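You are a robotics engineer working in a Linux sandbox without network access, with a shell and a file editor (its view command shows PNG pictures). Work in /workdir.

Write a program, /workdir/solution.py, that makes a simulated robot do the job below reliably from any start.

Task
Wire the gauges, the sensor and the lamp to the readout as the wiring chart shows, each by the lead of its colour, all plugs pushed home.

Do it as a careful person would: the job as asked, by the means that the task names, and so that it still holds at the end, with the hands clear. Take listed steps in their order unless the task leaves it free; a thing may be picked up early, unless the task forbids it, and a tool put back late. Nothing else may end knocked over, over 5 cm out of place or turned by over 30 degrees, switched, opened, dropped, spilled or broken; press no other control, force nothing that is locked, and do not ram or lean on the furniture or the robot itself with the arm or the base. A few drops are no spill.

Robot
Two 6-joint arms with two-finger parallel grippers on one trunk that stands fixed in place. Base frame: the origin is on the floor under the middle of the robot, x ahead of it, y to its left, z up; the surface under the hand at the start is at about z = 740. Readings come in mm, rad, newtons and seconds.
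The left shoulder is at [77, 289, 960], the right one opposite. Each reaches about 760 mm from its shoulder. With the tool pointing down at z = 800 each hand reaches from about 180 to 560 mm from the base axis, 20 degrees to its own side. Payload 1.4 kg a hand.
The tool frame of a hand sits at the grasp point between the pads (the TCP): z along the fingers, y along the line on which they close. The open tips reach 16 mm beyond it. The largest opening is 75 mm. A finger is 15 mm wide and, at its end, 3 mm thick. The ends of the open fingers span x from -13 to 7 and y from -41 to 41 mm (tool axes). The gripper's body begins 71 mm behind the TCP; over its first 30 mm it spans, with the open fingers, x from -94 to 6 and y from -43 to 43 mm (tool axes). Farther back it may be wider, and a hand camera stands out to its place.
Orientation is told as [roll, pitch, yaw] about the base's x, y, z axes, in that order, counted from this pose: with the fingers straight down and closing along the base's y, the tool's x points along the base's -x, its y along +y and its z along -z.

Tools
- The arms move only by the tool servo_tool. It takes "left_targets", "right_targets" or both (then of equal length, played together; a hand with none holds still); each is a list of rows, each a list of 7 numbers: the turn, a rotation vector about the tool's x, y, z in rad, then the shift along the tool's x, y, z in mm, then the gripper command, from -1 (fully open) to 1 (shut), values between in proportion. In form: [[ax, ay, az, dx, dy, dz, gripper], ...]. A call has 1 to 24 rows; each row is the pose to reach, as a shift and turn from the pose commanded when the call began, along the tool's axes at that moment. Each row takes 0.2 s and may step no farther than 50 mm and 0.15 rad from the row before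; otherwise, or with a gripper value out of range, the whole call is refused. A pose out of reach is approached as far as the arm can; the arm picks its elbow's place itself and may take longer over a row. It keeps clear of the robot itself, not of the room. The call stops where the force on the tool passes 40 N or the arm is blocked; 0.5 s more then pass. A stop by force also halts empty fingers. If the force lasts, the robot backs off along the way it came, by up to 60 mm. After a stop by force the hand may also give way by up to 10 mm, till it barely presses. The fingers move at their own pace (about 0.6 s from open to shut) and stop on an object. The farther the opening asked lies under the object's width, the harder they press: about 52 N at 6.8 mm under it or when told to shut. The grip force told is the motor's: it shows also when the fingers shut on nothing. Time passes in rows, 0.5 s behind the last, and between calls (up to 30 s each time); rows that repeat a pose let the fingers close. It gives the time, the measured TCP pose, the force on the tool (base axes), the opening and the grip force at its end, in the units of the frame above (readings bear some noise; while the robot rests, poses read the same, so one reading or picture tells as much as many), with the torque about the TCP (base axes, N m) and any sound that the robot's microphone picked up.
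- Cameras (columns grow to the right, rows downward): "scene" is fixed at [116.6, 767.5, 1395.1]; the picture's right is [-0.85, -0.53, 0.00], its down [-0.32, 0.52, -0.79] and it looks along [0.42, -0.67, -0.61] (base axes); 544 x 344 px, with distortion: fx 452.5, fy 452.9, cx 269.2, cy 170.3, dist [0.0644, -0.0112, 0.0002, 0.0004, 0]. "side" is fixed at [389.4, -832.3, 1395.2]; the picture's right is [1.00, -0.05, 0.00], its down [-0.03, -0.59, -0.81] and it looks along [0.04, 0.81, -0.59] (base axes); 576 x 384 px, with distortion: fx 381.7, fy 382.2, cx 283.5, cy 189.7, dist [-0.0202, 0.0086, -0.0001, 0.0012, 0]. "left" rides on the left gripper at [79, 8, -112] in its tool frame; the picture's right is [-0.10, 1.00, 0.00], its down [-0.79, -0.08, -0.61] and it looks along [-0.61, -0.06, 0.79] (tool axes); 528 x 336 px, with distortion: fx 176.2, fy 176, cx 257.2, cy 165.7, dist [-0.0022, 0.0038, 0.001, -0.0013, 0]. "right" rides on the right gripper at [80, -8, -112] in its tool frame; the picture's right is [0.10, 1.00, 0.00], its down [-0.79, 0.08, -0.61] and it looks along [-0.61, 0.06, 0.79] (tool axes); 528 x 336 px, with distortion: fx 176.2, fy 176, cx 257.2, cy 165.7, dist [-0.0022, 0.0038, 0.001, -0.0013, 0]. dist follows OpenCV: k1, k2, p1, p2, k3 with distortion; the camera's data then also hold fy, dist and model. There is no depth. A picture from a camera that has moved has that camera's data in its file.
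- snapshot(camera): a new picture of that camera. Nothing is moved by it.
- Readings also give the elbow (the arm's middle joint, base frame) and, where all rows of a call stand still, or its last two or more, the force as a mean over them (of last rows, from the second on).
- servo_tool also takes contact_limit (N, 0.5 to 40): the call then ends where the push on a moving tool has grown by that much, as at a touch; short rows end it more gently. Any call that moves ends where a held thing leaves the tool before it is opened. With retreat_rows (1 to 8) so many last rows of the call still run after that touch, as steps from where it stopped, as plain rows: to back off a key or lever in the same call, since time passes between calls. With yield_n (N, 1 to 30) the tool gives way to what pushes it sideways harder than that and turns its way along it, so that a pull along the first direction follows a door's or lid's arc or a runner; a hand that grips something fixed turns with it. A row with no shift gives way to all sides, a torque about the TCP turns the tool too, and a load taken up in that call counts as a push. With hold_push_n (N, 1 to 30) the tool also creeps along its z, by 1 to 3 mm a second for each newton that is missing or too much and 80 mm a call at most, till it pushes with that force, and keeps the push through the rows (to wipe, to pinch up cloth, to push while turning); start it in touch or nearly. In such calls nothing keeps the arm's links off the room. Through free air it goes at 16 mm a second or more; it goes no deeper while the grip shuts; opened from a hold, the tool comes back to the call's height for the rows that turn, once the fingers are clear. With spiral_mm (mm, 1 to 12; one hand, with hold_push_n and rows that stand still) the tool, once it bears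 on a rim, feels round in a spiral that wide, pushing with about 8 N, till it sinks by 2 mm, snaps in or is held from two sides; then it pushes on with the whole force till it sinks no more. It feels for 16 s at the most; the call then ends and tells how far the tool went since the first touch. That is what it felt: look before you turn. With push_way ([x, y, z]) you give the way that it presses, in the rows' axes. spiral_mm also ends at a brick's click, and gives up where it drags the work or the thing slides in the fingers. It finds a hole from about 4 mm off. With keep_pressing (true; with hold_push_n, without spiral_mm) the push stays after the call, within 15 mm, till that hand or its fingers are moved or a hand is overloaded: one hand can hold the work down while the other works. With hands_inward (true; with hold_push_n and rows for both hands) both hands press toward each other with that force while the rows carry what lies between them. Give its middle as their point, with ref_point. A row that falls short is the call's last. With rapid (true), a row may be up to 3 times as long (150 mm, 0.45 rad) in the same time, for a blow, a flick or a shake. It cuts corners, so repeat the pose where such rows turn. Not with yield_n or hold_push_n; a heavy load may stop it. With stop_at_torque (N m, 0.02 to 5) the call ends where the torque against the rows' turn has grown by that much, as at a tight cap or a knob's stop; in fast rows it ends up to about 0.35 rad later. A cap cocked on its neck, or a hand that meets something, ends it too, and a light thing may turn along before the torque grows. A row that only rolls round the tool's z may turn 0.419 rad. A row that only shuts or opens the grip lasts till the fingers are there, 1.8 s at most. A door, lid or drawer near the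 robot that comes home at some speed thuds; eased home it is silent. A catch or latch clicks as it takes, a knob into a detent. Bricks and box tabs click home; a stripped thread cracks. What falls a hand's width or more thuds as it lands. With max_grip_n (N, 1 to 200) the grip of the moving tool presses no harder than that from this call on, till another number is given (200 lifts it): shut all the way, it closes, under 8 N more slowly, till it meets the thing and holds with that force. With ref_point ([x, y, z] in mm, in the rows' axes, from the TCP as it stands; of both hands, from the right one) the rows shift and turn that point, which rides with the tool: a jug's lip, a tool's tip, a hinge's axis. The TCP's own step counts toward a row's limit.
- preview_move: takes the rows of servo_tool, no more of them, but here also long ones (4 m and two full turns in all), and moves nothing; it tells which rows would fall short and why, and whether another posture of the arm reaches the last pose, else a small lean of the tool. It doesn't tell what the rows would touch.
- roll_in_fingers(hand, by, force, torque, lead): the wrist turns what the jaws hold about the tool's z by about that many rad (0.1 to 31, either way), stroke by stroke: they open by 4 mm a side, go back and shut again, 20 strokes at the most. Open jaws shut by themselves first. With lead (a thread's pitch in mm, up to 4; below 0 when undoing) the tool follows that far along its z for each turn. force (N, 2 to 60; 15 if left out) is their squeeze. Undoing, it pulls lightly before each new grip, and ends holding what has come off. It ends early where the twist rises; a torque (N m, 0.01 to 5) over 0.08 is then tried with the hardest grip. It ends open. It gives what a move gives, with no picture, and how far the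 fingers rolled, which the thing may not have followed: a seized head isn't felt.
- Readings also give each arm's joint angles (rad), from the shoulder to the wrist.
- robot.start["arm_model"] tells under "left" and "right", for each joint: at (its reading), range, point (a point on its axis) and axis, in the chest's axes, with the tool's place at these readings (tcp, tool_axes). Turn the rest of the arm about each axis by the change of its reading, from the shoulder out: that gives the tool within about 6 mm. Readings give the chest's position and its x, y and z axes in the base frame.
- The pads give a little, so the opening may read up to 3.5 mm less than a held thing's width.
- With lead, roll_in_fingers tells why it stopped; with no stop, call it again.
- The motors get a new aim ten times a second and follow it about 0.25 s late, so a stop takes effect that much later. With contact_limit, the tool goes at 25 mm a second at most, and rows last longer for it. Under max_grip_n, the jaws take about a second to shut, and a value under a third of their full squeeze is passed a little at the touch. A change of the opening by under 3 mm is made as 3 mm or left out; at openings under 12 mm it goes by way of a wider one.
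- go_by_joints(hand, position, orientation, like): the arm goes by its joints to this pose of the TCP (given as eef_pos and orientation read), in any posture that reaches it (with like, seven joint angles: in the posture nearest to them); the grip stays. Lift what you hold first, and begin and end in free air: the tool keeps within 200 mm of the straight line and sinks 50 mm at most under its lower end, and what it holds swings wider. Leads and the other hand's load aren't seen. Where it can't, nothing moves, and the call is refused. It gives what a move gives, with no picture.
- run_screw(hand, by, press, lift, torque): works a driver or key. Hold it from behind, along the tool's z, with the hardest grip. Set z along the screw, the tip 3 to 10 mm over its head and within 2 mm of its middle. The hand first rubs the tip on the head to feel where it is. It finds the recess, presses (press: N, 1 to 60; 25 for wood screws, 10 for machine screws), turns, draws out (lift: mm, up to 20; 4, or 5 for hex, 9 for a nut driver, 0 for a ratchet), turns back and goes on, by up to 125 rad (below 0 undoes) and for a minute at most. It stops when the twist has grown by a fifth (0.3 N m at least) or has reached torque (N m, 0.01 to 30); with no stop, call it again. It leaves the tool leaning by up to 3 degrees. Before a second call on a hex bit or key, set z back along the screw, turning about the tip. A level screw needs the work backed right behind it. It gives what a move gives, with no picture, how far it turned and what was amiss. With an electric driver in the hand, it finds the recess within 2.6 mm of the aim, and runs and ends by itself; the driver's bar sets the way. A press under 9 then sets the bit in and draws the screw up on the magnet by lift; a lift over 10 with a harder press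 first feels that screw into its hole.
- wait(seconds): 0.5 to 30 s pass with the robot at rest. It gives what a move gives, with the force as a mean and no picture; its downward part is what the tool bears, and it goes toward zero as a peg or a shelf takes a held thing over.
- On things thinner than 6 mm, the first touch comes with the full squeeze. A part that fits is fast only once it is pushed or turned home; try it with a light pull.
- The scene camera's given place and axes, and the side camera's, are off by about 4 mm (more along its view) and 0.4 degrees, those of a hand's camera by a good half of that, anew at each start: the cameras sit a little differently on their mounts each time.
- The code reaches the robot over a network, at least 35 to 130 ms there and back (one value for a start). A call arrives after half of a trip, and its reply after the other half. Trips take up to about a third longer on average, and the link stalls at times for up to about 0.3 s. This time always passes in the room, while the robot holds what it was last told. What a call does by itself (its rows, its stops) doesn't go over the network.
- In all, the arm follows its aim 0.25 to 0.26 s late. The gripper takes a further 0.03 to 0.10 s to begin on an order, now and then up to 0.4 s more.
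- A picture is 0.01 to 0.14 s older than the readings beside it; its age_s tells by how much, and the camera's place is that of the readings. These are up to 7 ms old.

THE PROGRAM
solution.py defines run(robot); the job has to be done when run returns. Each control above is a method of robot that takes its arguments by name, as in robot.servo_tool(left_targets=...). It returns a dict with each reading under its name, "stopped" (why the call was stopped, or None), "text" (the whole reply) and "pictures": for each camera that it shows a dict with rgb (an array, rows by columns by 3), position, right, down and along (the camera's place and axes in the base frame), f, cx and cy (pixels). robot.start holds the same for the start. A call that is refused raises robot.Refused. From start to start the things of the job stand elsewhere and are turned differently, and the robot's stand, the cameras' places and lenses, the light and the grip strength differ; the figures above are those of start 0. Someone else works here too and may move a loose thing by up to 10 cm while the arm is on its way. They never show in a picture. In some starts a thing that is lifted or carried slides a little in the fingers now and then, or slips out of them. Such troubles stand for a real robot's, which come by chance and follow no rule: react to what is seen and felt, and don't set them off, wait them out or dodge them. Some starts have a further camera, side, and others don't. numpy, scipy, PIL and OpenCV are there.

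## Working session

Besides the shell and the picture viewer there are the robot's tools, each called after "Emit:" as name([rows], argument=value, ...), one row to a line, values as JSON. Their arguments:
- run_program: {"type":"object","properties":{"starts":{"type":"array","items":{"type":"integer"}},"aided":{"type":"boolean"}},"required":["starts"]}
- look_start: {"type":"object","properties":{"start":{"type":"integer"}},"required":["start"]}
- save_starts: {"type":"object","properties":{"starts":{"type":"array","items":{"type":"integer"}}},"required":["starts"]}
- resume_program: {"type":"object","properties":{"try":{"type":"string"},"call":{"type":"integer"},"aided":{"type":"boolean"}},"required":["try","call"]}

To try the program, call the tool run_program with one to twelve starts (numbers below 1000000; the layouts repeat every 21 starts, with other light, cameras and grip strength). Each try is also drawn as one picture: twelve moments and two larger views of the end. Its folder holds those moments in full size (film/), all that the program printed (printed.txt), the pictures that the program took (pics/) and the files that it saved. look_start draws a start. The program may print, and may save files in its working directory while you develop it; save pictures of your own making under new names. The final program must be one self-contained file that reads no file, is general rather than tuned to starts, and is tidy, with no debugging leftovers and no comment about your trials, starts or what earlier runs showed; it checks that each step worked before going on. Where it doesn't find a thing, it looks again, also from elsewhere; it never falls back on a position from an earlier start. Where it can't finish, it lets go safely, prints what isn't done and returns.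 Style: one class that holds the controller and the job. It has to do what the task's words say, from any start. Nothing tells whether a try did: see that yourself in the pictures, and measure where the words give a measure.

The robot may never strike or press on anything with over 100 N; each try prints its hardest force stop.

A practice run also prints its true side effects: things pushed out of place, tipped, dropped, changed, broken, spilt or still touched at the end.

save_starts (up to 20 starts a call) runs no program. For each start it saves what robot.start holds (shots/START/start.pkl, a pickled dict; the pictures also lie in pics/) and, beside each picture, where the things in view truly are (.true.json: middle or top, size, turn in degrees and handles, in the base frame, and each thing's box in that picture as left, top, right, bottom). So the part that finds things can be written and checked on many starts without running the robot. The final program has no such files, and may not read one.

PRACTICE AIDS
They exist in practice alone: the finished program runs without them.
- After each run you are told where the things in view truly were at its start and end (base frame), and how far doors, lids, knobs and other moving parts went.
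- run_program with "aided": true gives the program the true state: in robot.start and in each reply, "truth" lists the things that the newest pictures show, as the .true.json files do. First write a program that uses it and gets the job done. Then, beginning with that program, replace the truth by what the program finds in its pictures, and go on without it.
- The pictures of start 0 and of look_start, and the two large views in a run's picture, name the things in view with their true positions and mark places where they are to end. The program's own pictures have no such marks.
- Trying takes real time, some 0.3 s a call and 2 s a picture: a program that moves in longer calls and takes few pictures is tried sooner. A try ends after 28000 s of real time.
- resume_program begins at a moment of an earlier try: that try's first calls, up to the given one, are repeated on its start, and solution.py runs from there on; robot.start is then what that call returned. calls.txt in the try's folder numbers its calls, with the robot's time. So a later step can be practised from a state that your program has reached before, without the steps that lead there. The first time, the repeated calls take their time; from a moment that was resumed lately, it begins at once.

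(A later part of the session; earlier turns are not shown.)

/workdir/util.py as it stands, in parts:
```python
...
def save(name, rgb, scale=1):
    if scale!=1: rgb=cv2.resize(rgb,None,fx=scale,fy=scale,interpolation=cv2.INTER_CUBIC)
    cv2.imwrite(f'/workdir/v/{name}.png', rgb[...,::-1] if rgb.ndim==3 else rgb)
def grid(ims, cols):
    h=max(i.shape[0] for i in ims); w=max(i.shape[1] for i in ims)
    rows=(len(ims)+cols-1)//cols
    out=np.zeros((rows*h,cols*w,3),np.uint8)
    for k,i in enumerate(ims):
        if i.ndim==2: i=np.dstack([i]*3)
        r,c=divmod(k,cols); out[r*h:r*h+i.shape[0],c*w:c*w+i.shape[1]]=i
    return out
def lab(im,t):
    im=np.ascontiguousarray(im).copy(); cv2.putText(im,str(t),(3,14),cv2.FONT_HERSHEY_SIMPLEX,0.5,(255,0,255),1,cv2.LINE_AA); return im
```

```bash
cd /workdir; sed -n 451,900p src/30_job.py; cat src/40_run.py
```

```text
        while True:
            held = inverse(self.where(hand)) @ plug
            self.grip(hand, 0)
            if self.width(hand) < FLAT_WIDTH or not regrips:
                break
            self.grip(hand, opening)
            self.glide(hand, regrips.pop(0))
        if not self.holds_plug(hand):
            raise Trouble(f"the fingers missed the {self.colour} plug")
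        self.lift(hand, held)
        return bool(regrips)

    def holds_plug(self, hand):
        return PLUG_WIDTHS[0] < self.width(hand) < PLUG_WIDTHS[1]

    def lift(self, hand, held):
        self.held[hand] = squared(held)
        self.maps[self.colour][:] = 0
        self.loose = []
        self.glide(hand, shift(0, 0, 40) @ self.where(hand))

    def pinch(self, hand, spot, length, way):
        """Take a lead by its cable, this far from a plug, at a spot that is given like a lying plug."""
        self.opening[hand] = opening_for(way)
        self.travel(hand, shift(0, 0, HOVER) @ self.grasp_pose(spot, *way))
        for height in (25, 10):
            score, spot = find_cable(self.look_at_table(hand), self.colour, spot)
            alike = [other for other in CABLE_WAYS if abs(wrap(other[1] - way[1])) < 40]
            way = score > 0.3 and self.plan_grasp(hand, spot, [way, *alike], 0)
            if not way:
                raise Trouble(f"the {self.colour} lead is not where it can be taken")
            tool, self.opening[hand] = self.grasp_pose(spot, *way), opening_for(way)
            self.glide(hand, shift(0, 0, height) @ tool, step=10)
        for height in range(4, -17, -3):
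            self.glide(hand, shift(0, 0, height) @ tool, pressing=True)
            if self.where(hand)[2, 3] - tool[2, 3] > height + 2.2:
                break
        self.grip(hand, 0)
        if not THINNEST < self.width(hand) < 9:
            raise Trouble(f"the fingers missed the {self.colour} lead")
        ahead = lying_plug(*tool[:2, 3], heading_of(tool) - 180 * (abs(way[1]) > 90))
        self.rests.append(spot @ shift(0, 0, min(length, 130)))
        self.lift(hand, inverse(tool) @ ahead @ shift(0, 0, min(length, 130)))
        return False

    def easy_lie(self, hand, place):
        """The best place for a plug of the lead in work, and its easiest heading at this place.

        A lead that is held by its cable keeps its shape if it is only drawn a short way.
        """
        side = SIDE[hand]
        if self.tether is not None:
            y = self.tether[1]
            return np.array([80, y + side * 180]), bearing(place - (-30, y + side * 70))
        if self.held[hand] is None or self.holds_plug(hand) or not self.rests:
            return np.array([120, side * 290]), side * 15
        return self.rests[-1][:2, 3], heading_of(self.rests[-1])

    def plan_rest(self, hand):
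        """The tool's pose to lay the held plug in a free place, where it can be taken from behind."""
        gaps, held, side = self.gaps(1), self.held[hand], SIDE[hand]
        shoulder = self.chain[hand].points[0]
        flip = 180 * (pin_angle(held) > 45)
        slope = np.radians(0 if flip else max(0, pin_angle(held) + 42))
        laid = (shift(min(0, 5 - 30 * np.sin(slope)), 0, 0) @ turn([0, slope, 0])
                @ turn([0, 0, np.radians(flip)]) @ inverse(held))
        options = []
        for x, y in product(range(20, 221, 25), range(170, 471, 25)):
            place = np.array([x, side * y])
            best, easy = self.easy_lie(hand, place)
            cost = (0.15 * np.linalg.norm(place - best)
                    + sum(max(0, 50 - np.linalg.norm(place - other[:2, 3])) for other in self.rests))
            for roll in range(-90, 91, 15):
                if abs(wrap(roll + flip)) > 105:
                    continue
                plug = lying_plug(*place, bearing(place - shoulder[:2]) + roll)
                line = carry(plug, [(0, 0, z) for z in (-140, -40, -20, 0, 20, 50)])
                free = at_places(gaps, line[1:-1])
                options.append((cost + 4 * max(0, 32 - free[1:].min()) + max(0, 15 - free[0])
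                                + 0.5 * max(0, abs(wrap(heading_of(plug) - easy)) - 15)
                                + 1.5 * max(0, 50 - off_housings(line[3:]).min())
                                + max(0, TABLE[0] + 30 - line[0, 0])
                                + 3 * max(0, 55 - self.spare_lead(plug @ laid, held)), plug))
        options.sort(key=lambda option: option[0])
        fit = self.fit_ways()[0]
        for way, swing, count in ((fit, 15, 60), (fit, 0, 120), (FROM_BEHIND[1], 0, 400)):
            for _, plug in options[:count]:
                tools = (self.grasp_pose(plug, *way), plug @ laid)
                swung = [self.grasp_pose(plug, way[0], yaw) for yaw in (swing, -swing)]
                if (self.room(hand, [*tools, *(shift(0, 0, 90) @ tool for tool in tools)], 40) > 6
                        and self.room(hand, swung, GRASP_OPENING) > 1):
                    self.rests.append(plug)
                    return plug @ laid
        raise Trouble(f"there is no place to lay the {self.colour} plug")

    def put_down(self, hand):
        """Lay the held lead out; a plug that dangles from its cable is drawn straight."""
        tool, place = self.plan_rest(hand), self.rests[-1][:2, 3]
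        above = start = shift(0, 0, 30) @ tool
        if not self.holds_plug(hand):
            way = place - tool[:2, 3]
            beyond = shift(*way, np.linalg.norm(way) + 20) @ tool
            if self.room(hand, between(above, beyond, 25, 1), 16) > 15:
                start = beyond
        elif self.tether is None:
            self.hoist(hand, place)
            self.loose = self.rests[-1:]
        self.travel(hand, start)
        self.glide(hand, above)
        self.look(hand)
        self.glide(hand, shift(0, 0, 1) @ tool, step=10)
        self.let_go(hand, GRASP_OPENING)
        self.glide(hand, shift(0, 0, 40) @ tool)

    def let_go(self, hand, opening):
        self.held[hand] = None
        self.grip(hand, opening)

    def fit_ways(self):
        return FOR_DEVICE if self.target in DEVICE_SOCKETS else FOR_READOUT

    def picks(self, hand, plugs):
        """The ways to pick up one of these plugs, the best first, as (ready, action, arguments)."""
        gaps, choices = self.gaps(0), []
        for plug in plugs:
            choices += [(max(0, 25 - at_places(gaps, plug[:3, 3])) + extra, plug, ways) for extra, ways in
                        ((0, self.fit_ways()), (4, FROM_BEHIND), (8, FROM_AHEAD), (25, ASKEW))]
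        for _, plug, ways in sorted(choices, key=lambda choice: choice[0]):
            way = self.plan_grasp(hand, plug, ways, 8 if ways is ASKEW else 3)
            if way:
                looped = self.tether is not None and not -25 < SIDE[hand] * heading_of(plug) < 110
                yield ways is self.fit_ways() and (bool(self.rests) or not looped), self.pick, (plug, way)

    def pinches(self, hand, shunned):
        """The ways to take the lead in work by its cable, the nearest to a loose plug first."""
        gaps, choices = self.gaps(0), []
        plugs = self.loose or [lying_plug(*self.easy_lie(hand, np.zeros(2))[0], 0)]
        for spot in cable_spots(self.maps[self.colour]):
            plug = min(plugs, key=lambda other: apart(other, spot))
            if spot[:3, 2] @ (plug - spot)[:3, 3] < 0:
                spot = spot @ turn([np.pi, 0, 0])
            length = apart(plug, spot)
            span = 0 if self.tether is None else np.linalg.norm(spot[:3, 3] - self.tether)
            if span and carry(inverse(spot), plug[:3, 3])[2] < 0.85 * length:
                length = max(length, LEAD_SPAN - span)
            if (apart(plug, spot) > 35 and max(span, length) < LEAD_SPAN and not shunned(plug)
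                    and at_places(gaps, spot[:3, 3]) > 12):
                choices.append((length, spot))
        for margin, (length, spot) in product((6, 1), sorted(choices, key=lambda choice: choice[0])[:24]):
            way = self.plan_grasp(hand, spot, CABLE_WAYS, margin)
            if way:
                yield False, self.pinch, (spot, length, way)

    def options(self, hand):
        """The ways to take the lead in work, the best first.

        A lead keeps its bend and loops unless the plug from which it bends outward goes in first.
        """
        def shunned(plug):
            return (self.tether is None and len(self.rests) < 3
                    and SIDE[hand] * bend_of(plug, self.maps[self.colour]) < -10)

        yield from self.picks(hand, [plug for plug in self.loose if not shunned(plug)])
        yield from self.pinches(hand, shunned)
        yield from self.picks(hand, [plug for plug in self.loose if shunned(plug)])

    def fetch(self, hand, failures):
        """Take a loose plug so that it can go in, or else lay it better; tells which was done.

        After failures, it looks from elsewhere and passes over the options that seemed best.
        """
        skip = (failures + 1) // 3
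        if failures > 1 or not (self.loose and any(self.options(hand))):
            for _ in self.survey(hand, failures // 2):
                if len(self.loose) > (self.tether is None) and any(self.options(hand)):
                    break
        options = list(islice(self.options(hand), skip + 1))
        if not options:
            raise Trouble(f"no {self.colour} plug is found within reach")
        ready, action, arguments = options[skip % len(options)]
        if action(hand, *arguments) and ready:
            if abs(pin_angle(self.held[hand]) + 92 - self.fit_ways()[0][0]) < 9:
                return True
        self.put_down(hand)
        return False

    # ------------------------------------------------------------ plugging in

    def check_held(self, hand):
        """Measure the plug's pose in the fingers anew; gives the line of sight to it."""
        view = self.look(hand).moved(inverse(self.where(hand)))
        if not self.holds_plug(hand):
            raise Trouble(f"the {self.colour} plug has slipped out")
        held, clear = find_held(view, self.colour, self.held[hand])
        if clear > 2:
            self.held[hand] = held
        return unit((held[:3, 3] - view.eye) * (1, 0, 1))

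    def room_to_plug(self, hand, socket):
        tools = [socket @ shift(0, 0, z) @ inverse(self.held[hand]) for z in (-16, -55)]
        return np.clip(self.room(hand, tools, RELEASE_OPENING), -1, 10)

    def plan_socket(self, hand, name):
        """The socket's frame, turned about its axis and leant a little to give the arm room.

        At the readout the slack hangs in the hand's heading, so that should not point at its other end.
        """
        headings, crosswise = np.zeros(1), 0
        if name in READOUT_SOCKETS:
            headings = SIDE[hand] * np.arange(-195, 111, 5)
            crosswise = np.minimum(np.abs(wrap(headings - bearing(self.tether - SOCKETS[name]))), 50) / 5
        for lean in (0, 3, -3):
            frames = [shift(SOCKETS[name]) @ turn([0, 0, np.radians(heading)])
                      @ pose(socket_frame(name)[:3, :3]) @ turn([0, np.radians(lean), 0])
                      for heading in headings]
            rooms = np.array([self.room_to_plug(hand, frame) for frame in frames])
            rating = (rooms + np.convolve(rooms, np.ones(5) / 10)[2:-2] + crosswise
                      - 15 * (SIDE[hand] * headings < -90))
            if rooms.max() > ROOM_TO_PLUG:
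                return frames[np.argmax(np.where(rooms > ROOM_TO_PLUG, rating, -np.inf))]
        raise Trouble(f"there is no room for the {hand} hand at socket {name}")

    def pin_goal(self, hand, socket, place):
        """The tool's pose that has the pin's tip at a place in the socket's frame."""
        return socket @ shift(place) @ inverse(self.held[hand] @ pin_tip(self.colour))

    def pin_place(self, hand, socket):
        tool = nudge(self.where(hand), FLEX * difference(self.read(hand), self.aim[hand]))
        return (inverse(socket) @ tool @ self.held[hand] @ pin_tip(self.colour))[:3, 3]

    def press(self, hand, socket, spot, force, rocking=0):
        """Push the pin on at a spot, rocking it round the socket's mouth; gives its depth."""
        depth = max(self.pin_place(hand, socket)[2], -1) + 1.2 * np.sign(force + 0.1)
        around = np.linspace(0, 2 * np.pi, 6, endpoint=False) if rocking else []
        leans = [(rocking * np.cos(a), rocking * np.sin(a), 0) for a in around] + [(0, 0, 0)]
        self.bear(hand, [self.pin_goal(hand, socket @ turn(lean), (*spot, depth)) for lean in leans],
                  socket[:3, 3], force * socket[:3, 2])
        return self.pin_place(hand, socket)[2]

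    def probe(self, hand, socket, spot):
        """How deep the pin goes at this spot under a light push."""
        for depth in (-8, -4):
            self.glide(hand, self.pin_goal(hand, socket, (*spot, depth)))
        for force in (0, 2):
            depth = self.press(hand, socket, spot, force)
        for _ in range(8):
            before, depth = depth, self.press(hand, socket, spot, 4)
            if depth < before + 0.7:
                break
        return self.press(hand, socket, spot, 6)

    def back_off(self, hand, socket, depth):
        """Take the push off the pin and draw it back to this depth."""
        place = (*self.pin_place(hand, socket)[:2], depth)
        self.bear(hand, [self.pin_goal(hand, socket, place)], socket[:3, 3], np.zeros(3))

    def approach(self, hand, socket):
        """Bring the pin before the socket; at the readout from beyond it, so that the slack falls behind."""
        goal = self.pin_goal(hand, socket, (0, 0, -30))
        if self.target in READOUT_SOCKETS:
            away = unit(socket[:2, 3] - self.tether[:2])
            for beyond, height in product((60, 40, 20, 0), range(200, 19, -10)):
                start = shift(*beyond * away, height) @ goal
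                if (self.spare_lead(start, self.held[hand]) > 12
                        and self.room(hand, [start, *between(start, goal, 30, 1)], 16) > 6):
                    self.travel(hand, start)
                    self.look(hand)
                    self.glide(hand, goal)
                    return
        self.travel(hand, goal)

    def line_up(self, hand, socket):
        """See where the plug sits in the fingers, and feel how far off the housing's face is.

        Tells whether both agree and leave the hand room.
        """
        self.check_held(hand)
        self.glide(hand, self.pin_goal(hand, socket, (0, 0, -14)))
        sight = self.check_held(hand)
        short = self.probe(hand, socket, BESIDE)
        self.back_off(hand, socket, min(short, 8) - 6)
        if abs(short) > 9:
            return False
        self.held[hand] = squared(shift(-short * sight / (sight @ self.held[hand][:3, 2]))
                                  @ self.held[hand])
        if abs(self.held[hand][0, 3] - GRIP_POINT[0]) > 6:
            raise Trouble(f"the {self.colour} plug sits badly in the fingers")
        return self.room_to_plug(hand, socket) > 0.5

    def push_home(self, hand, socket, spot):
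        """Push harder and harder while the pin goes in; gives that force, and the depth once it eases."""
        for force in PUSHES:
            depth = self.press(hand, socket, spot, force, ROCKING)
            if "snap" in self.heard or self.reading["stopped"] or not 1.5 + force / 20 < depth < 22:
                break
        if "snap" in self.heard:
            self.press(hand, socket, spot, 20, ROCKING / 2)
        depth = self.press(hand, socket, spot, 6, ROCKING / 2)
        self.press(hand, socket, spot, 0)
        return force, depth

    def draw_out(self, hand, socket, spot):
        """Pull harder and harder, but ease off once the pin gives, lest the soft arm spring back."""
        force, depth = 2, self.pin_place(hand, socket)[2]
        for _ in range(14):
            before, depth = depth, self.press(hand, socket, spot, -force, ROCKING)
            if depth < 0:
                break
            force = force / 2 + 2 if depth < before - 3 else min(force + 4, PUSHES[-1])
        self.heard.clear()

    def sweep(self, hand, socket, forward, outward):
        """Wipe cables from round a socket of the readout with the pin, as far as there is room."""
        down = self.pin_goal(hand, socket, (0, 0, 0))
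        line = np.array([forward, SIDE[hand] * outward])
        for back, share in ((18, 1), (13, 1), (18, 0.6), (13, 0.6), (13, 0.35)):
            start, end = -back * unit(line), share * line
            stroke = [shift(*place, z) @ down
                      for place, z in ((start, 20), (start, 0), ((0, 0), 0), (end, 0), ((0, 0), 0))]
            if self.room(hand, stroke, 16) > 0:
                self.glide(hand, *stroke, step=8)
                break

    def seat(self, hand, socket, sweeps):
        """Feel for the socket and push the plug in; tells whether it is home, else it is out again.

        A plug that sticks on the way, or snaps but springs back, has a cable under it.
        """
        for spot in SEARCH:
            if self.probe(hand, socket, spot) > 1.2:
                spot = self.pin_place(hand, socket)[:2]
                self.heard.discard("snap")
                force, depth = self.push_home(hand, socket, spot)
                snapped = "snap" in self.heard
                easily = force <= self.fair_push or self.target in DEVICE_SOCKETS
                if snapped and easily and depth > PIN_LENGTH[self.colour] - SPRING_BACK:
                    return True
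                if snapped or depth > 4:
                    self.fair_push += 2 * snapped
                    self.draw_out(hand, socket, spot)
                    self.back_off(hand, socket, -20)
                    if not sweeps:
                        return False
                    socket = socket @ shift(*spot, 0)
                    self.sweep(hand, socket, *sweeps[0])
                    return self.seat(hand, socket, sweeps[1:])
            self.back_off(hand, socket, -6)
        return False

    def insert(self, hand):
        """Put the held plug into the socket in work and let go."""
        if self.tether is None:
            self.hoist(hand, SOCKETS[self.target][:2])
        sweeps = SWEEPS if self.target in READOUT_SOCKETS else ()
        for _ in range(2):
            socket = self.plan_socket(hand, self.target)
            self.approach(hand, socket)
            if "pop" in self.heard:
                raise Trouble("a plug has come out")
            if self.line_up(hand, socket) and self.seat(hand, socket, sweeps):
                break
            self.glide(hand, self.pin_goal(hand, socket, (0, 0, -30)))
        else:
            raise Trouble(f"the {self.colour} plug did not go home")
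        self.let_go(hand, RELEASE_OPENING)
        self.seated[self.target] = self.colour
        for back in (30, 22, 14):
            away = [shift(0, 0, height) @ self.where(hand) @ shift(0, 0, -back) for height in (15, 60)]
            if self.room(hand, away, RELEASE_OPENING) > 1:
                break
        self.glide(hand, *away)

    # ------------------------------------------------------------ the job

    def inspect(self):
        """Look whether the plugs that were put in are still there, and strike off those that are not."""
        shares = {name: [] for name in self.seated}
        for hand in HANDS:
            self.park(hand)
        for hand in HANDS:
            with suppress(Trouble):
                for _ in self.tour(hand, CHECKPOINTS):
                    view = self.look(hand)
                    for name, colour in self.seated.items():
                        shares[name].append(seated_share(view, name, colour))
            self.park(hand)
        for name, seen in shares.items():
            if np.mean([0.4, *(share for share in seen if share is not None)]) < 0.3:
                print(f"The {self.seated.pop(name)} plug has come out at {name}.")
        self.heard.clear()

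    def recover(self, hand):
        """Lay down whatever the hand still holds, and lift the hand clear."""
        with suppress(Trouble):
            if self.held[hand] is not None:
                self.put_down(hand)
        if self.opening[hand] == 0:
            self.let_go(hand, GRASP_OPENING)

    def park(self, hand):
        goal = tool_pose((-60, SIDE[hand] * 420, 200), SIDE[hand] * 10)
        self.opening[hand] = GRASP_OPENING
        for _ in range(3):
            with suppress(Trouble):
                if apart(self.where(hand), goal) > 30:
                    self.travel(hand, goal)
                return
            with suppress(Trouble):
                self.glide(hand, shift(0, 0, 30) @ self.where(hand))

    def wire_lead(self, hand, colour, device, socket):
        """Plug a lead in at its instrument and then at the readout."""
        self.colour, self.target = colour, None
        for _ in range(ATTEMPTS):
            empty = [name for name in (device, socket) if name not in self.seated]
            if not empty:
                return
            if empty[0] != self.target:
                self.target, other = empty[0], socket if empty[0] == device else device
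                self.tether = carry(socket_frame(other), (0, 0, -44)) if other in self.seated else None
                failures, self.fair_push, self.loose, self.rests = 0, USUAL_PUSH, [], []
            try:
                if self.fetch(hand, failures):
                    self.insert(hand)
                failures = 0
            except Trouble as trouble:
                print(f"Trying again: {trouble}.")
                failures = 0 if self.held[hand] is not None else failures + 1
                self.loose = trouble.plugs
                self.recover(hand)
            if "pop" in self.heard:
                self.inspect()

    def wire(self):
        if not self.find_bench():
            print("Not done: the readout and the instruments were not found.")
            return
        for hand in HANDS:
            self.park(hand)
        for _ in range(2):
            for hand in HANDS:
                for lead in WIRING[hand]:
                    self.wire_lead(hand, *lead)
                self.park(hand)
            self.inspect()
            if len(self.seated) == len(SOCKETS):
                break
        empty = [name for name in SOCKETS if name not in self.seated]
        print(f"Not done: no plug is in at {', '.join(empty)}." if empty else "All plugs are home.")


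def run(robot):
    Wiring(robot).wire()
```

View /workdir/runs/041_start118/film.png

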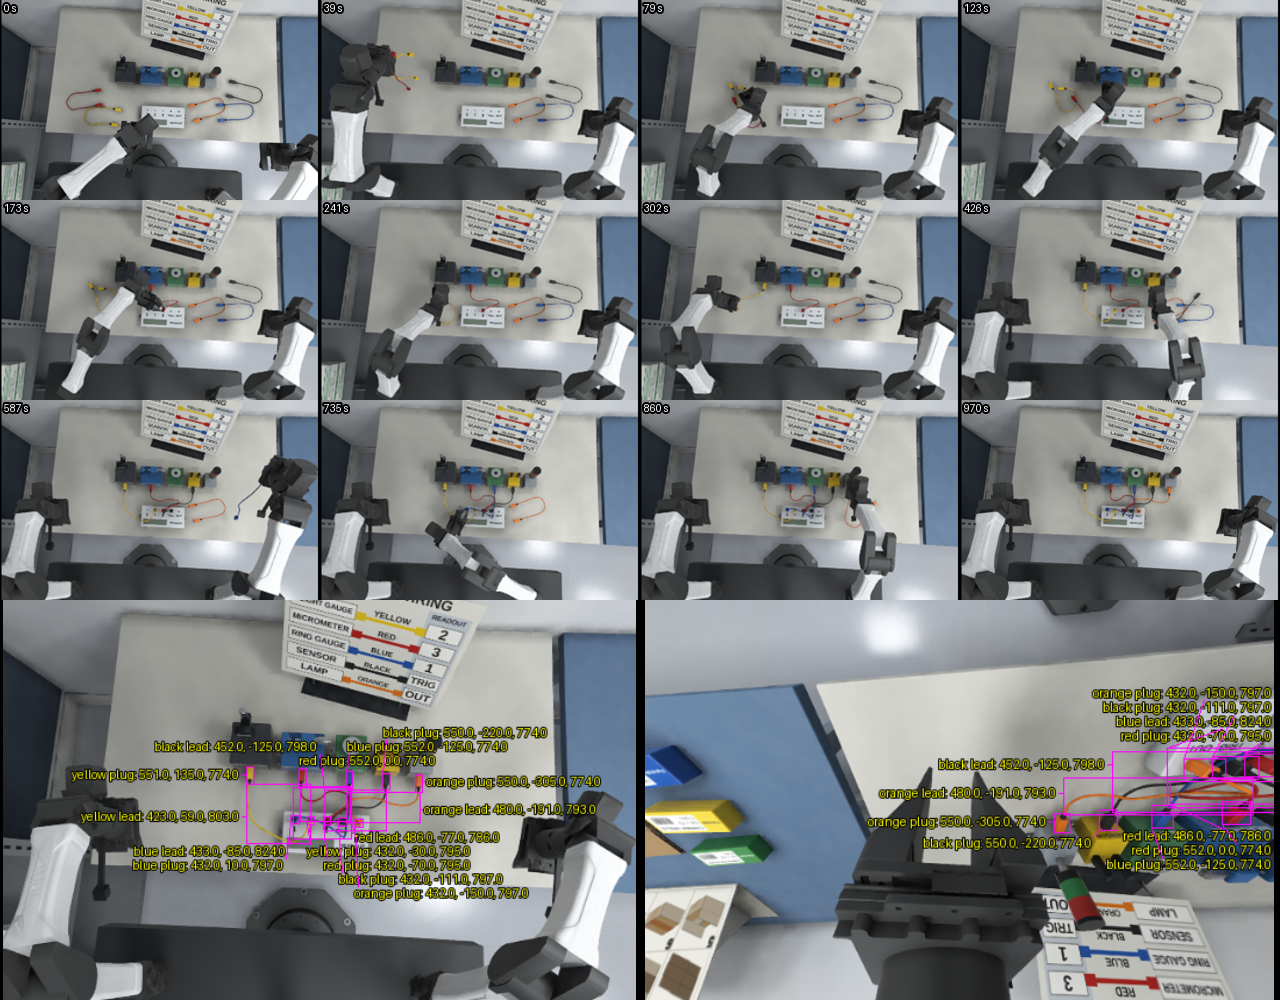

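View /workdir/runs/041_start117/film.png

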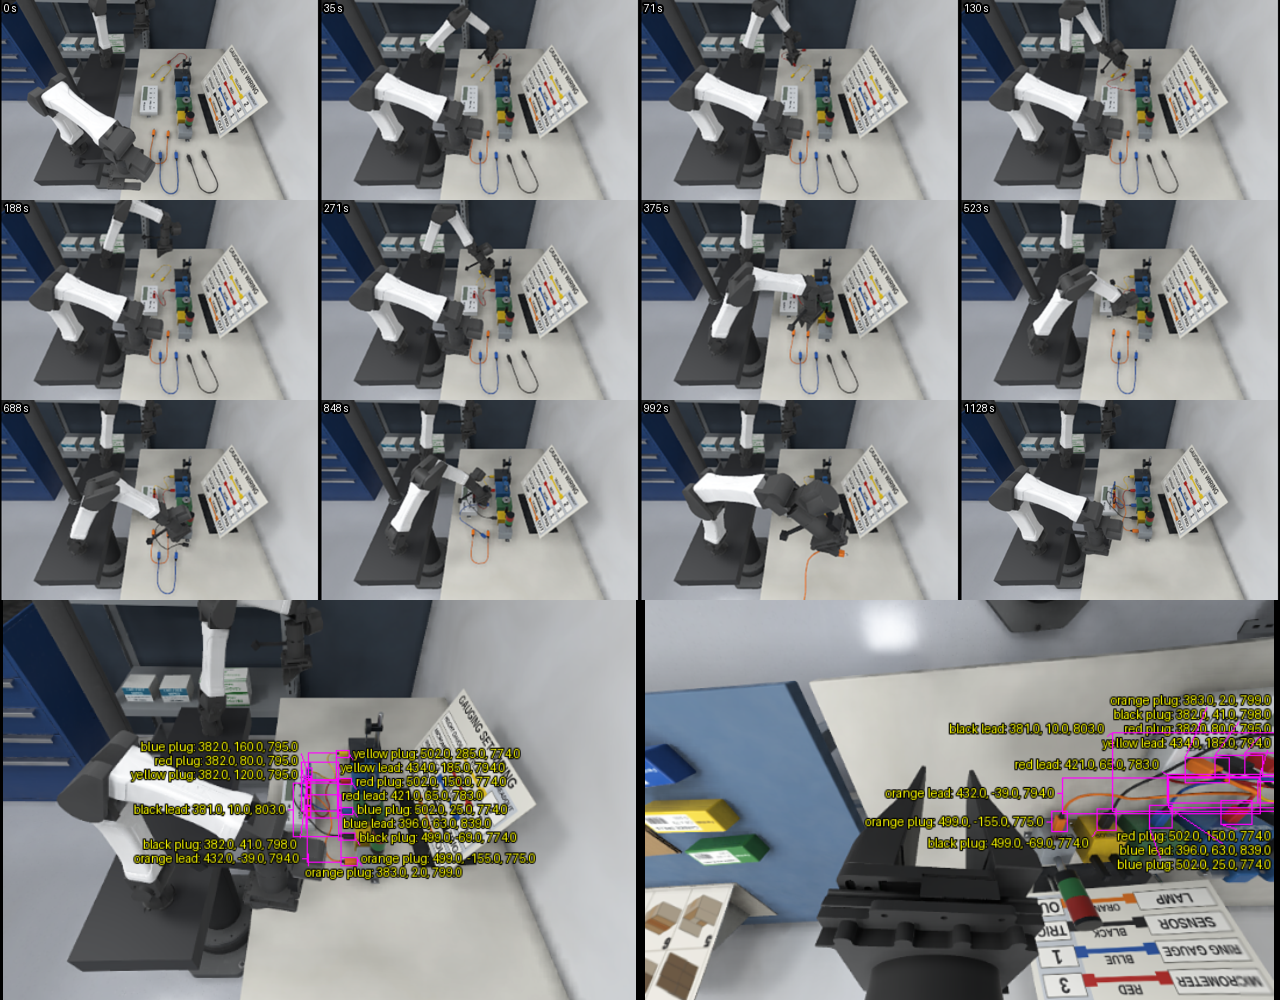

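```bash
cd /workdir; ls runs/041_start118/pics/*.png | xargs -n1 basename | tr '\n' ' '; echo; head -5 runs/041_start118/calls.txt | cut -c1-300; wc -l runs/041_start118/calls.txt; echo; ls runs/041_start117/pics/*.png | xargs -n1 basename | tr '\n' ' '; cat sheet.py; cat harness.py; cat stub.py
```

```text
000_left.png 000_right.png 000_scene.png 000_side.png 002_left.png 004_right.png 011_left.png 015_left.png 018_left.png 022_left.png 025_left.png 037_left.png 040_left.png 059_left.png 066_left.png 070_left.png 073_left.png 077_left.png 088_left.png 091_left.png 120_left.png 123_left.png 127_left.png 130_left.png 133_left.png 139_left.png 143_left.png 146_left.png 175_left.png 179_left.png 182_left.png 185_left.png 188_left.png 198_left.png 201_left.png 228_left.png 232_left.png 235_left.png 238_left.png 241_left.png 248_left.png 254_left.png 258_left.png 261_left.png 264_left.png 267_left.png 274_left.png 277_left.png 280_left.png 307_right.png 310_right.png 313_right.png 317_right.png 320_right.png 323_right.png 333_right.png 336_right.png 361_right.png 364_right.png 367_right.png 371_right.png 374_right.png 379_right.png 382_right.png 385_right.png 431_right.png 434_right.png 437_right.png 440_right.png 443_right.png 453_right.png 456_right.png 482_right.png 485_right.png 488_right.png 491_right.png 494_right.png 501_right.png 504_right.png 507_right.png 594_right.png 597_right.png 600_right.png 603_right.png 606_right.png 610_right.png 619_right.png 622_right.png 646_right.png 649_right.png 652_right.png 655_right.png 658_right.png 663_right.png 666_right.png 670_right.png 695_left.png 698_left.png 703_right.png 706_right.png 
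1 2.0 s wait
2 2.2 s snapshot
3 3.8 s wait
4 3.9 s snapshot
5 7.8 s servo_tool
652 runs/041_start118/calls.txt

000_left.png 000_right.png 000_scene.png 000_side.png 002_left.png 004_right.png 011_left.png 015_left.png 019_left.png 022_left.png 026_left.png 029_left.png 041_left.png 050_left.png 054_left.png 057_left.png 061_left.png 071_left.png 074_left.png 105_left.png 109_left.png 112_left.png 115_left.png 119_left.png 125_left.png 128_left.png 131_left.png 162_left.png 165_left.png 169_left.png 172_left.png 175_left.png 185_left.png 193_left.png 197_left.png 200_left.png 203_left.png 206_left.png 216_left.png 219_left.png 248_left.png 251_left.png 254_left.png 257_left.png 261_left.png 266_left.png 269_left.png 273_left.png 299_right.png 303_right.png 306_right.png 309_right.png 312_right.png 315_right.png 325_right.png 328_right.png 353_right.png 357_right.png 360_right.png 363_right.png 366_right.png 371_right.png 374_right.png 378_right.png 502_right.png 506_right.png 509_right.png 524_right.png 530_right.png 534_right.png 537_right.png 548_right.png 554_right.png 557_right.png 561_right.png 564_right.png 567_right.png 575_right.png 578_right.png 581_right.png 626_right.png 629_right.png 632_right.png 635_right.png 638_right.png 648_right.png 651_right.png 676_right.png 679_right.png 683_right.png 686_right.png 689_right.png 695_right.png 698_right.png 701_right.png 729_right.png 732_right.png 735_right.png 738_right.png 741_right.png 751_right.png 754_right.png 779_right.png 782_right.png 786_right.png 789_right.png 792_right.png 797_right.png 800_right.png 803_right.png 832_left.png 835_left.png 839_right.png 842_right.png import sys; from harness import *; import util
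run=sys.argv[1]; ks=[int(x) for x in sys.argv[2].split(',')]; k=float(sys.argv[3]) if len(sys.argv)>3 else 1.5; crop=int(sys.argv[4]) if len(sys.argv)>4 else 0
ims=[]
for n in ks:
    d=getlook(run,n); ex=[] if d['held'] is None else [d['tool']@d['held']]
    im=overlay(d['view'],k,ex if len(sys.argv)<6 else [],len(sys.argv)<6)
    if crop: im=im[int((160-crop)*k):int((160+crop)*k),int((257-crop)*k):int((257+crop)*k)]
    ims.append(util.lab(im[::-1,::-1],n))
util.save('a',util.grid(ims,max(1,min(len(ims),1600//ims[0].shape[1]))))
"""Development wrapper: logs, overlays, states for resuming."""
import inspect, re, pickle, os, glob, numpy as np, cv2, time
import wiring
from wiring import *
import builtins
LOG=[None]
def print(*a):
    if LOG[0] is None: builtins.print(*a)
    else: builtins.print(*a,file=LOG[0],flush=True)
wiring.print=print
np.set_printoptions(precision=1,suppress=True,linewidth=220)
LAST={}
def tap(name):
    f=getattr(wiring,name)
    def g(*a,**k): LAST[name]=r=f(*a,**k); return r
    setattr(wiring,name,g)
for n in ('register','find_held','find_plugs','find_cable'): tap(n)
def overlay(view,k=2,extra=(),edges=True):
    im=cv2.resize((255*(view.rgb/255)**.75).astype(np.uint8),None,fx=k,fy=k,interpolation=cv2.INTER_CUBIC)
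    def dots(P,c):
        for u in (view.project(P)+.5)*k-.5:
            if np.isfinite(u).all() and abs(u).max()<5000: cv2.circle(im,tuple(int(round(x*16)) for x in u),12,c,-1,cv2.LINE_AA,4)
    if edges:
        P=bench_edges(view)[0]
        if len(P): dots(P,(255,0,255))
        dots(np.array([p for p in SOCKETS.values() if (p-view.eye)@view.frame[:3,2]>20]).reshape(-1,3),(0,255,0))
    for plug in extra:
        dots(carry(plug,box_outline(np.zeros(3),PLUG_HALF,PLUG_ROUNDING,carry(inverse(plug),view.eye),3)[0]),(0,255,255)); dots(carry(plug,[(0,0,z) for z in (18,22,26,30)]),(255,255,0))
    return im
class Enough(Exception): pass
LIMIT=[1e9]
class Spy:
    def __init__(s,robot,job): s._r=robot; s._j=job; s.start=robot.start; s.Refused=robot.Refused; s.n=0; s.truth=None
    def __getattr__(s,name):
        f=getattr(s._r,name)
        def call(**kw):
            r=f(**kw); s.n+=1; s.truth=r.get('truth')
            m=re.search(r'heard[^\n]*',r['text'])
            if m: print('   SOUND',s.n,m[0][:70])
            if r.get('stopped'): print('   STOP',s.n,r['stopped'])
            elif 'out of reach' in r['text']: print('   REACH',s.n)
            s._j.watch()
            if r.get('t',0)>LIMIT[0]: print('TIME LIMIT'); raise Enough
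            return r
        return call
def lie(p): return '%s h%.0f'%(p[:2,3].round(),heading_of(p))
def hd(p): return '%s a%.0f'%(p[[0,2],3],pin_angle(p))
class Dev(Wiring):
    def __init__(s,robot,state=None):
        spy=Spy(robot,s); s.k=0; LOG[0]=open('log.txt','w')
        if state:
            s.__dict__.update(pickle.load(open(glob.glob(f'/workdir/runs/{state[0]}*/state_{state[1]}.pkl')[0],'rb'))); s.robot=spy; spy.n=s.calls
        else: super().__init__(spy); pickle.dump(robot.start,open('start.pkl','wb'))
    def mark(s,name):
        s.calls=s.robot.n
        if name.endswith('held') and os.path.exists(f'state_{name}.pkl'): name+=str(s.calls)
        print('MARK',name,'call',s.calls,'t',s.reading['t'],'look',s.k)
        d={k:v for k,v in s.__dict__.items() if k not in('robot','last','raw')}; d['reading']={k:v for k,v in s.reading.items() if k!='pictures'}
        pickle.dump(d,open(f'state_{name}.pkl','wb'))
    def place(s,hand,picture):
        tool=s.where(hand); view=super().place(hand,picture); c,_,backing=LAST['register']; corr=difference(c@tool,tool)
        s.k+=1; s.last=view
        print(f'  look {s.k} {hand} call {s.robot.n} backing',round(backing),'corr',corr[:3],np.degrees(corr[3:]),s.versus(hand))
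        v=replace(view,rgb=view.rgb.astype(np.uint8),blocked=view.blocked.astype(np.uint8))
        pickle.dump(dict(view=v,raw={k:x for k,x in picture.items() if k!='rgb'},reading={k:x for k,x in s.reading.items() if k!='pictures'},hand=hand,tool=s.where(hand),read=s.read(hand),held=s.held[hand],truth=s.truth(),colour=s.colour,mount=s.mounting[hand],width=s.width(hand),seated=dict(s.seated)),open(f'look_{s.k:03d}.pkl','wb'))
        return view
    def truth(s):
        if not s.robot.truth: return []
        O=pickle.load(open('/workdir/O.pkl','rb'))[int(os.getcwd().split('start')[-1].split('_')[0])%21]
        return [(t['name'],np.array(t['centre'])-(*O[:2],740),t['yaw'],t['tilt']) for t in s.robot.truth if t['name'].endswith('plug')]
    def versus(s,hand):
        T=s.truth()
        if not T or s.held[hand] is None: return ''
        P=s.where(hand)@s.held[hand]; t=min(T,key=lambda t:np.linalg.norm(t[1]-P[:3,3]))
        mid=(PIN_LENGTH[t[0].split()[0]]-12)/2
        return 'T-e %s tilt %d/%.0f'%((carry(inverse(P),t[1])-(0,0,mid)).round(1),t[3],np.degrees(np.arccos(abs(P[2,2]))))
    def survey(s,hand,first):
        for _ in super().survey(hand,first):
            print('  survey',s.k,*['%.2f %s;'%(c,lie(p)) for c,p in LAST['find_plugs']]); yield
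    def pick(s,hand,plug,way):
        print('  PICK',lie(plug),way,'t',s.reading['t']); r=super().pick(hand,plug,way); print('  held',s.k,r,'w',s.width(hand),hd(s.held[hand]),s.versus(hand)); return r
    def close_in(s,hand,plug,way):
        r=super().close_in(hand,plug,way); print('  closed roll %.0f pitch %.0f bend %.0f'%(roll_of(r[0]),np.degrees(np.arcsin(-r[0][2,2])),bend_of(plug,s.maps[s.colour]))); return r
    def tour(s,hand,vps):
        for _ in super().tour(hand,vps):
            yield
            if vps is CHECKPOINTS: print('  inspect',s.k,{n[:4]:round(float(x),1) for n,c in s.seated.items() if (x:=seated_share(s.last,n,c)) is not None})
    def sweep(s,hand,socket,*way):
        print('  SWEEP',way); super().sweep(hand,socket,*way)
    def pinch(s,hand,spot,length,way):
        print('  PINCH len %.0f'%length,'at',lie(spot),way); super().pinch(hand,spot,length,way); print('  held',s.k,'w',s.width(hand)); return False
    def plan_rest(s,hand):
        t=super().plan_rest(hand); print('  REST',lie(t@s.held[hand])); return t
    def check_held(s,hand,*a):
        r=super().check_held(hand,*a); print('  check',s.k,'clear %.1f w'%LAST['find_held'][1],s.width(hand),hd(LAST['find_held'][0]),s.versus(hand)); return r
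    def plan_socket(s,hand,name):
        s.mark(f'{name}_held'); f=super().plan_socket(hand,name); print('  socket',name,'heading %.0f'%heading_of(f),'lean %.0f'%np.degrees(np.arccos(min(1,f[:3,2]@socket_frame(name)[:3,2])))); return f
    def grip(s,hand,opening,*a):
        super().grip(hand,opening,*a)
        if opening==0: print('  grip w',s.width(hand))
    def watch(s):
        T=s.truth(); W=s.__dict__.setdefault('watched',{})
        for name,c in s.seated.items():
            fr=socket_frame(name); C=[t for t in T if t[0].startswith(c)]
            if not C: continue
            t=min(C,key=lambda t:np.linalg.norm(t[1]-carry(fr,(0,0,-16))))
            p=np.r_[carry(inverse(fr),t[1])+(0,0,16-(PIN_LENGTH[c]-12)/2),t[3]/3]
            if np.linalg.norm(p[:3])>60: continue
            if name not in W or np.abs(W[name]-p).max()>1.2:
                W[name]=p; print('  WATCH',s.robot.n,name,p[:3].round(),t[3],[f.function for f in inspect.stack(0)[3:9] if f.filename.endswith('wiring.py')])
    def line_up(s,hand,socket):
        r=super().line_up(hand,socket); print('  lined',r,hd(s.held[hand]),s.versus(hand)); return r
    def plan_landing(s,hand,place):
        r=super().plan_landing(hand,place); print('  landing',r); return r
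    def fetch(s,hand,failures):
        s.mark(f'fetch{s.robot.n}'); return super().fetch(hand,failures)
    def insert(s,hand):
        try: super().insert(hand)
        finally:
            if s.target in s.seated: s.mark(f'{s.target}_done'); print('DONE',s.target,'t',s.reading['t'])
    def seat(s,hand,socket,*a):
        s.heard.discard('snap'); r=super().seat(hand,socket,*a); s.heard.discard('snap'); return r
    def let_go(s,hand,opening):
        if opening==RELEASE_OPENING and getattr(s,'target',None): s.seated[s.target]=s.colour; s.watch()
        super().let_go(hand,opening)
    def press(s,hand,socket,spot,force,*a):
        r=super().press(hand,socket,spot,force,*a)
        T=[t for t in s.truth() if t[0].startswith(s.colour)]; tr=''
        if T:
            t=min(T,key=lambda t:np.linalg.norm(t[1]-socket[:3,3])); tr='true %s %d'%((carry(inverse(socket),t[1])+(0,0,16+PIN_LENGTH[s.colour]-(PIN_LENGTH[s.colour]-12)/2)).round(),t[3])
        if abs(force)>4 or 'snap' in s.heard: print('  press',force,s.pin_place(hand,socket).round(1),'F',(s.reading[hand+'_ft_force']@socket[:3,:3]).round(),'snap' in s.reading['text'],tr)
        return r
def pivoted(held,angle):
    P=np.array([-5,0,2.5]); return shift(P)@turn([0,np.radians(angle-pin_angle(held)),0])@shift(-P)@held
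def getlook(run,k):
    d=pickle.load(open(glob.glob(f'/workdir/runs/{run}*/look_{k:03d}.pkl')[0],'rb')); v=d['view']; d['view']=replace(v,rgb=v.rgb.astype(np.float32),blocked=v.blocked.astype(np.float32))
    for c in hand_hulls(d['width']): d['view'].cover(carry(d['tool'],c))
    return d
import sys; sys.path.insert(0,'/workdir')
from harness import *
def run(robot):
    LIMIT[0]=1500
    with suppress(Enough): Dev(robot).wire()
```

```bash
cd /workdir; cat util.py | head -40; cat > sh2.py <<'E'
import sys, cv2, numpy as np, util, glob
from PIL import Image
run=sys.argv[1]; ks=sys.argv[2].split(','); k=float(sys.argv[3]); crop=int(sys.argv[4])
ims=[]
for n in ks:
    f=glob.glob(f'runs/{run}*/pics/{int(n):03d}_*.png')[0]
    im=np.array(Image.open(f).convert('RGB')).astype(np.float32)
    im=cv2.resize((255*(im/255)**.75).astype(np.uint8),None,fx=k,fy=k,interpolation=cv2.INTER_CUBIC)
    if crop: im=im[max(0,int((140-crop*.8)*k)):int((140+crop*.8)*k),int((257-crop)*k):int((257+crop)*k)]
    ims.append(util.lab(im[::-1,::-1],n))
util.save('a',util.grid(ims,max(1,min(len(ims),1600//ims[0].shape[1]))))
E
python sh2.py 041_start118 501,504,507,594,695,698 3 85; sed -n 440,560p runs/041_start118/calls.txt | cut -c1-100 | head -30
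```

```text
import cv2, numpy as np, pickle, json, glob
def load(s):
    return pickle.load(open(f'/workdir/shots/{s}/start.pkl','rb'))
def save(name, rgb, scale=1):
    if scale!=1: rgb=cv2.resize(rgb,None,fx=scale,fy=scale,interpolation=cv2.INTER_CUBIC)
    cv2.imwrite(f'/workdir/v/{name}.png', rgb[...,::-1] if rgb.ndim==3 else rgb)
def grid(ims, cols):
    h=max(i.shape[0] for i in ims); w=max(i.shape[1] for i in ims)
    rows=(len(ims)+cols-1)//cols
    out=np.zeros((rows*h,cols*w,3),np.uint8)
    for k,i in enumerate(ims):
        if i.ndim==2: i=np.dstack([i]*3)
        r,c=divmod(k,cols); out[r*h:r*h+i.shape[0],c*w:c*w+i.shape[1]]=i
    return out
def lab(im,t):
    im=np.ascontiguousarray(im).copy(); cv2.putText(im,str(t),(3,14),cv2.FONT_HERSHEY_SIMPLEX,0.5,(255,0,255),1,cv2.LINE_AA); return im
440 641.8 s wait
441 641.9 s snapshot
442 643.8 s servo_tool
443 644.9 s wait
444 645.0 s snapshot
445 647.3 s servo_tool
446 648.5 s wait
447 648.6 s snapshot
448 650.6 s servo_tool
449 651.8 s servo_tool
450 658.2 s servo_tool
451 663.5 s servo_tool
452 664.6 s wait
453 664.7 s snapshot
454 667.6 s servo_tool
455 668.7 s wait
456 668.8 s snapshot
457 671.4 s servo_tool
458 672.5 s wait
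459 672.6 s snapshot
460 674.8 s servo_tool
461 675.7 s servo_tool
462 676.5 s servo_tool
463 677.3 s servo_tool
464 678.3 s servo_tool
465 679.1 s servo_tool
466 680.2 s servo_tool
467 681.0 s servo_tool
468 681.9 s servo_tool
469 682.7 s servo_tool
```

View /workdir/v/a.png

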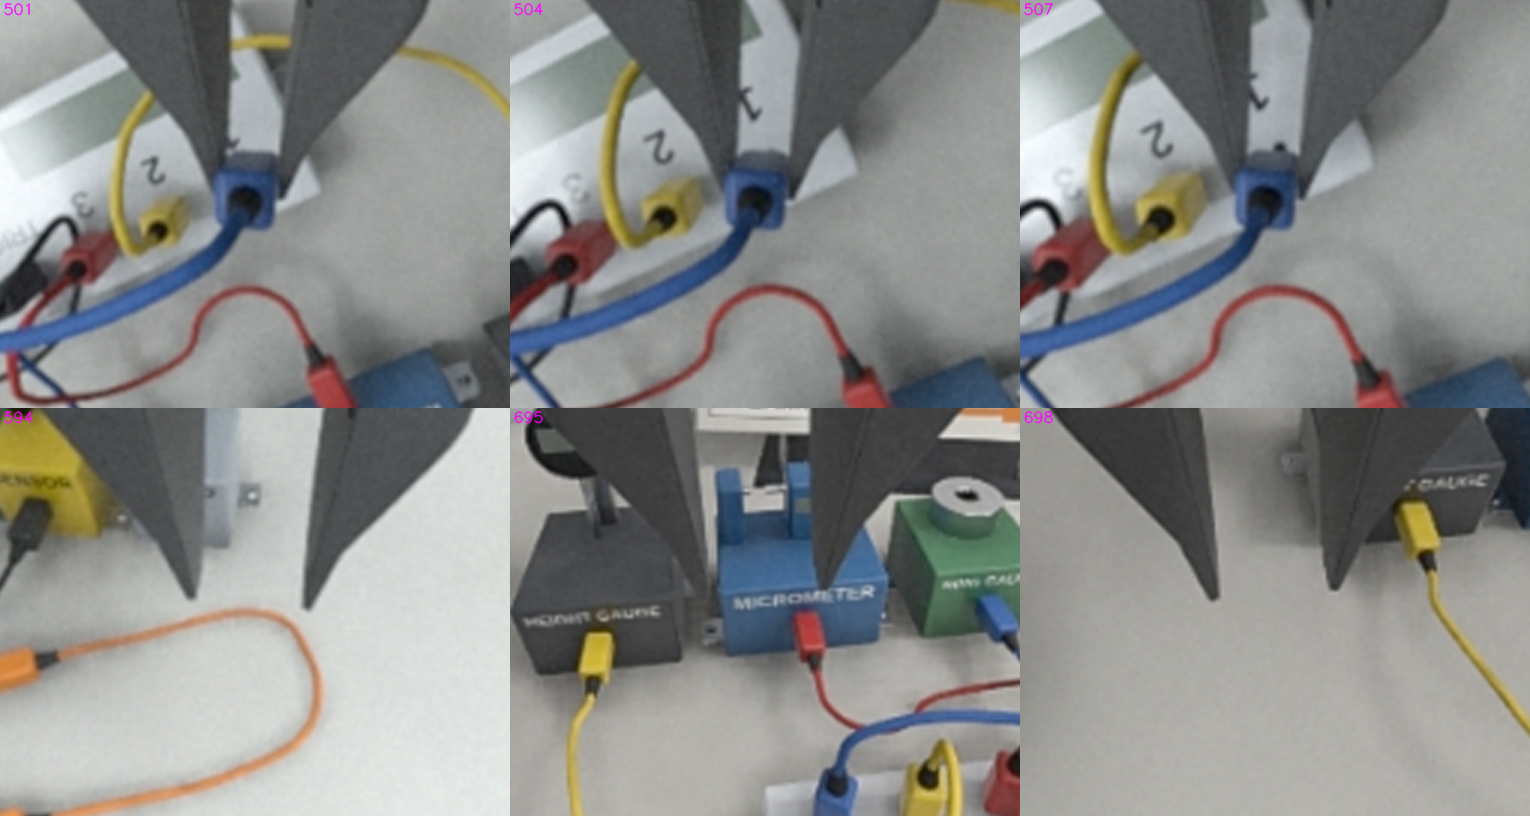

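```bash
cd /workdir; cat > sh3.py <<'E'
import sys, cv2, numpy as np, util, glob
from PIL import Image
k=float(sys.argv[1]); ims=[]
for a in sys.argv[2:]:
    run,n,x0,x1,y0,y1=a.split(',')
    f=glob.glob(f'runs/{run}*/pics/{int(n):03d}_*.png')[0]
    im=np.array(Image.open(f).convert('RGB')).astype(np.float32)[::-1,::-1][int(y0):int(y1),int(x0):int(x1)]
    im=cv2.resize((255*(im/255)**.75).astype(np.uint8),None,fx=k,fy=k,interpolation=cv2.INTER_CUBIC)
    ims.append(util.lab(im,run[-3:]+' '+n))
util.save('a',util.grid(ims,max(1,min(len(ims),1600//ims[0].shape[1]))))
E
python sh3.py 4.5 041_start118,695,230,400,220,336 041_start118,703,110,280,220,336 041_start117,832,230,400,220,336 041_start117,839,130,300,220,336; sed -n 507,594p runs/041_start118/calls.txt | awk '{printf "%s:%s ", $1,$2}'
```

```text
507:740.5 508:741.4 509:743.6 510:745.7 511:747.9 512:750.0 513:752.4 514:753.2 515:755.3 516:757.5 517:758.4 518:762.3 519:763.1 520:764.0 521:764.8 522:765.7 523:766.5 524:767.4 525:768.2 526:769.3 527:770.1 528:770.9 529:771.8 530:772.6 531:773.6 532:774.5 533:776.7 534:778.8 535:781.1 536:783.4 537:784.3 538:785.3 539:787.2 540:792.7 541:794.5 542:795.6 543:795.8 544:802.7 545:803.8 546:803.9 547:806.4 548:807.6 549:807.7 550:809.9 551:811.0 552:811.1 553:812.9 554:814.1 555:814.2 556:816.6 557:817.8 558:817.9 559:820.0 560:821.1 561:826.8 562:830.6 563:831.7 564:833.1 565:836.9 566:838.0 567:838.1 568:840.1 569:841.2 570:841.3 571:843.1 572:844.0 573:844.8 574:845.6 575:846.5 576:847.3 577:848.4 578:849.2 579:850.1 580:850.9 581:851.8 582:852.6 583:853.5 584:855.6 585:858.0 586:860.4 587:863.1 588:864.1 589:865.2 590:867.0 591:870.2 592:871.3 593:871.4 594:877.1 
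```

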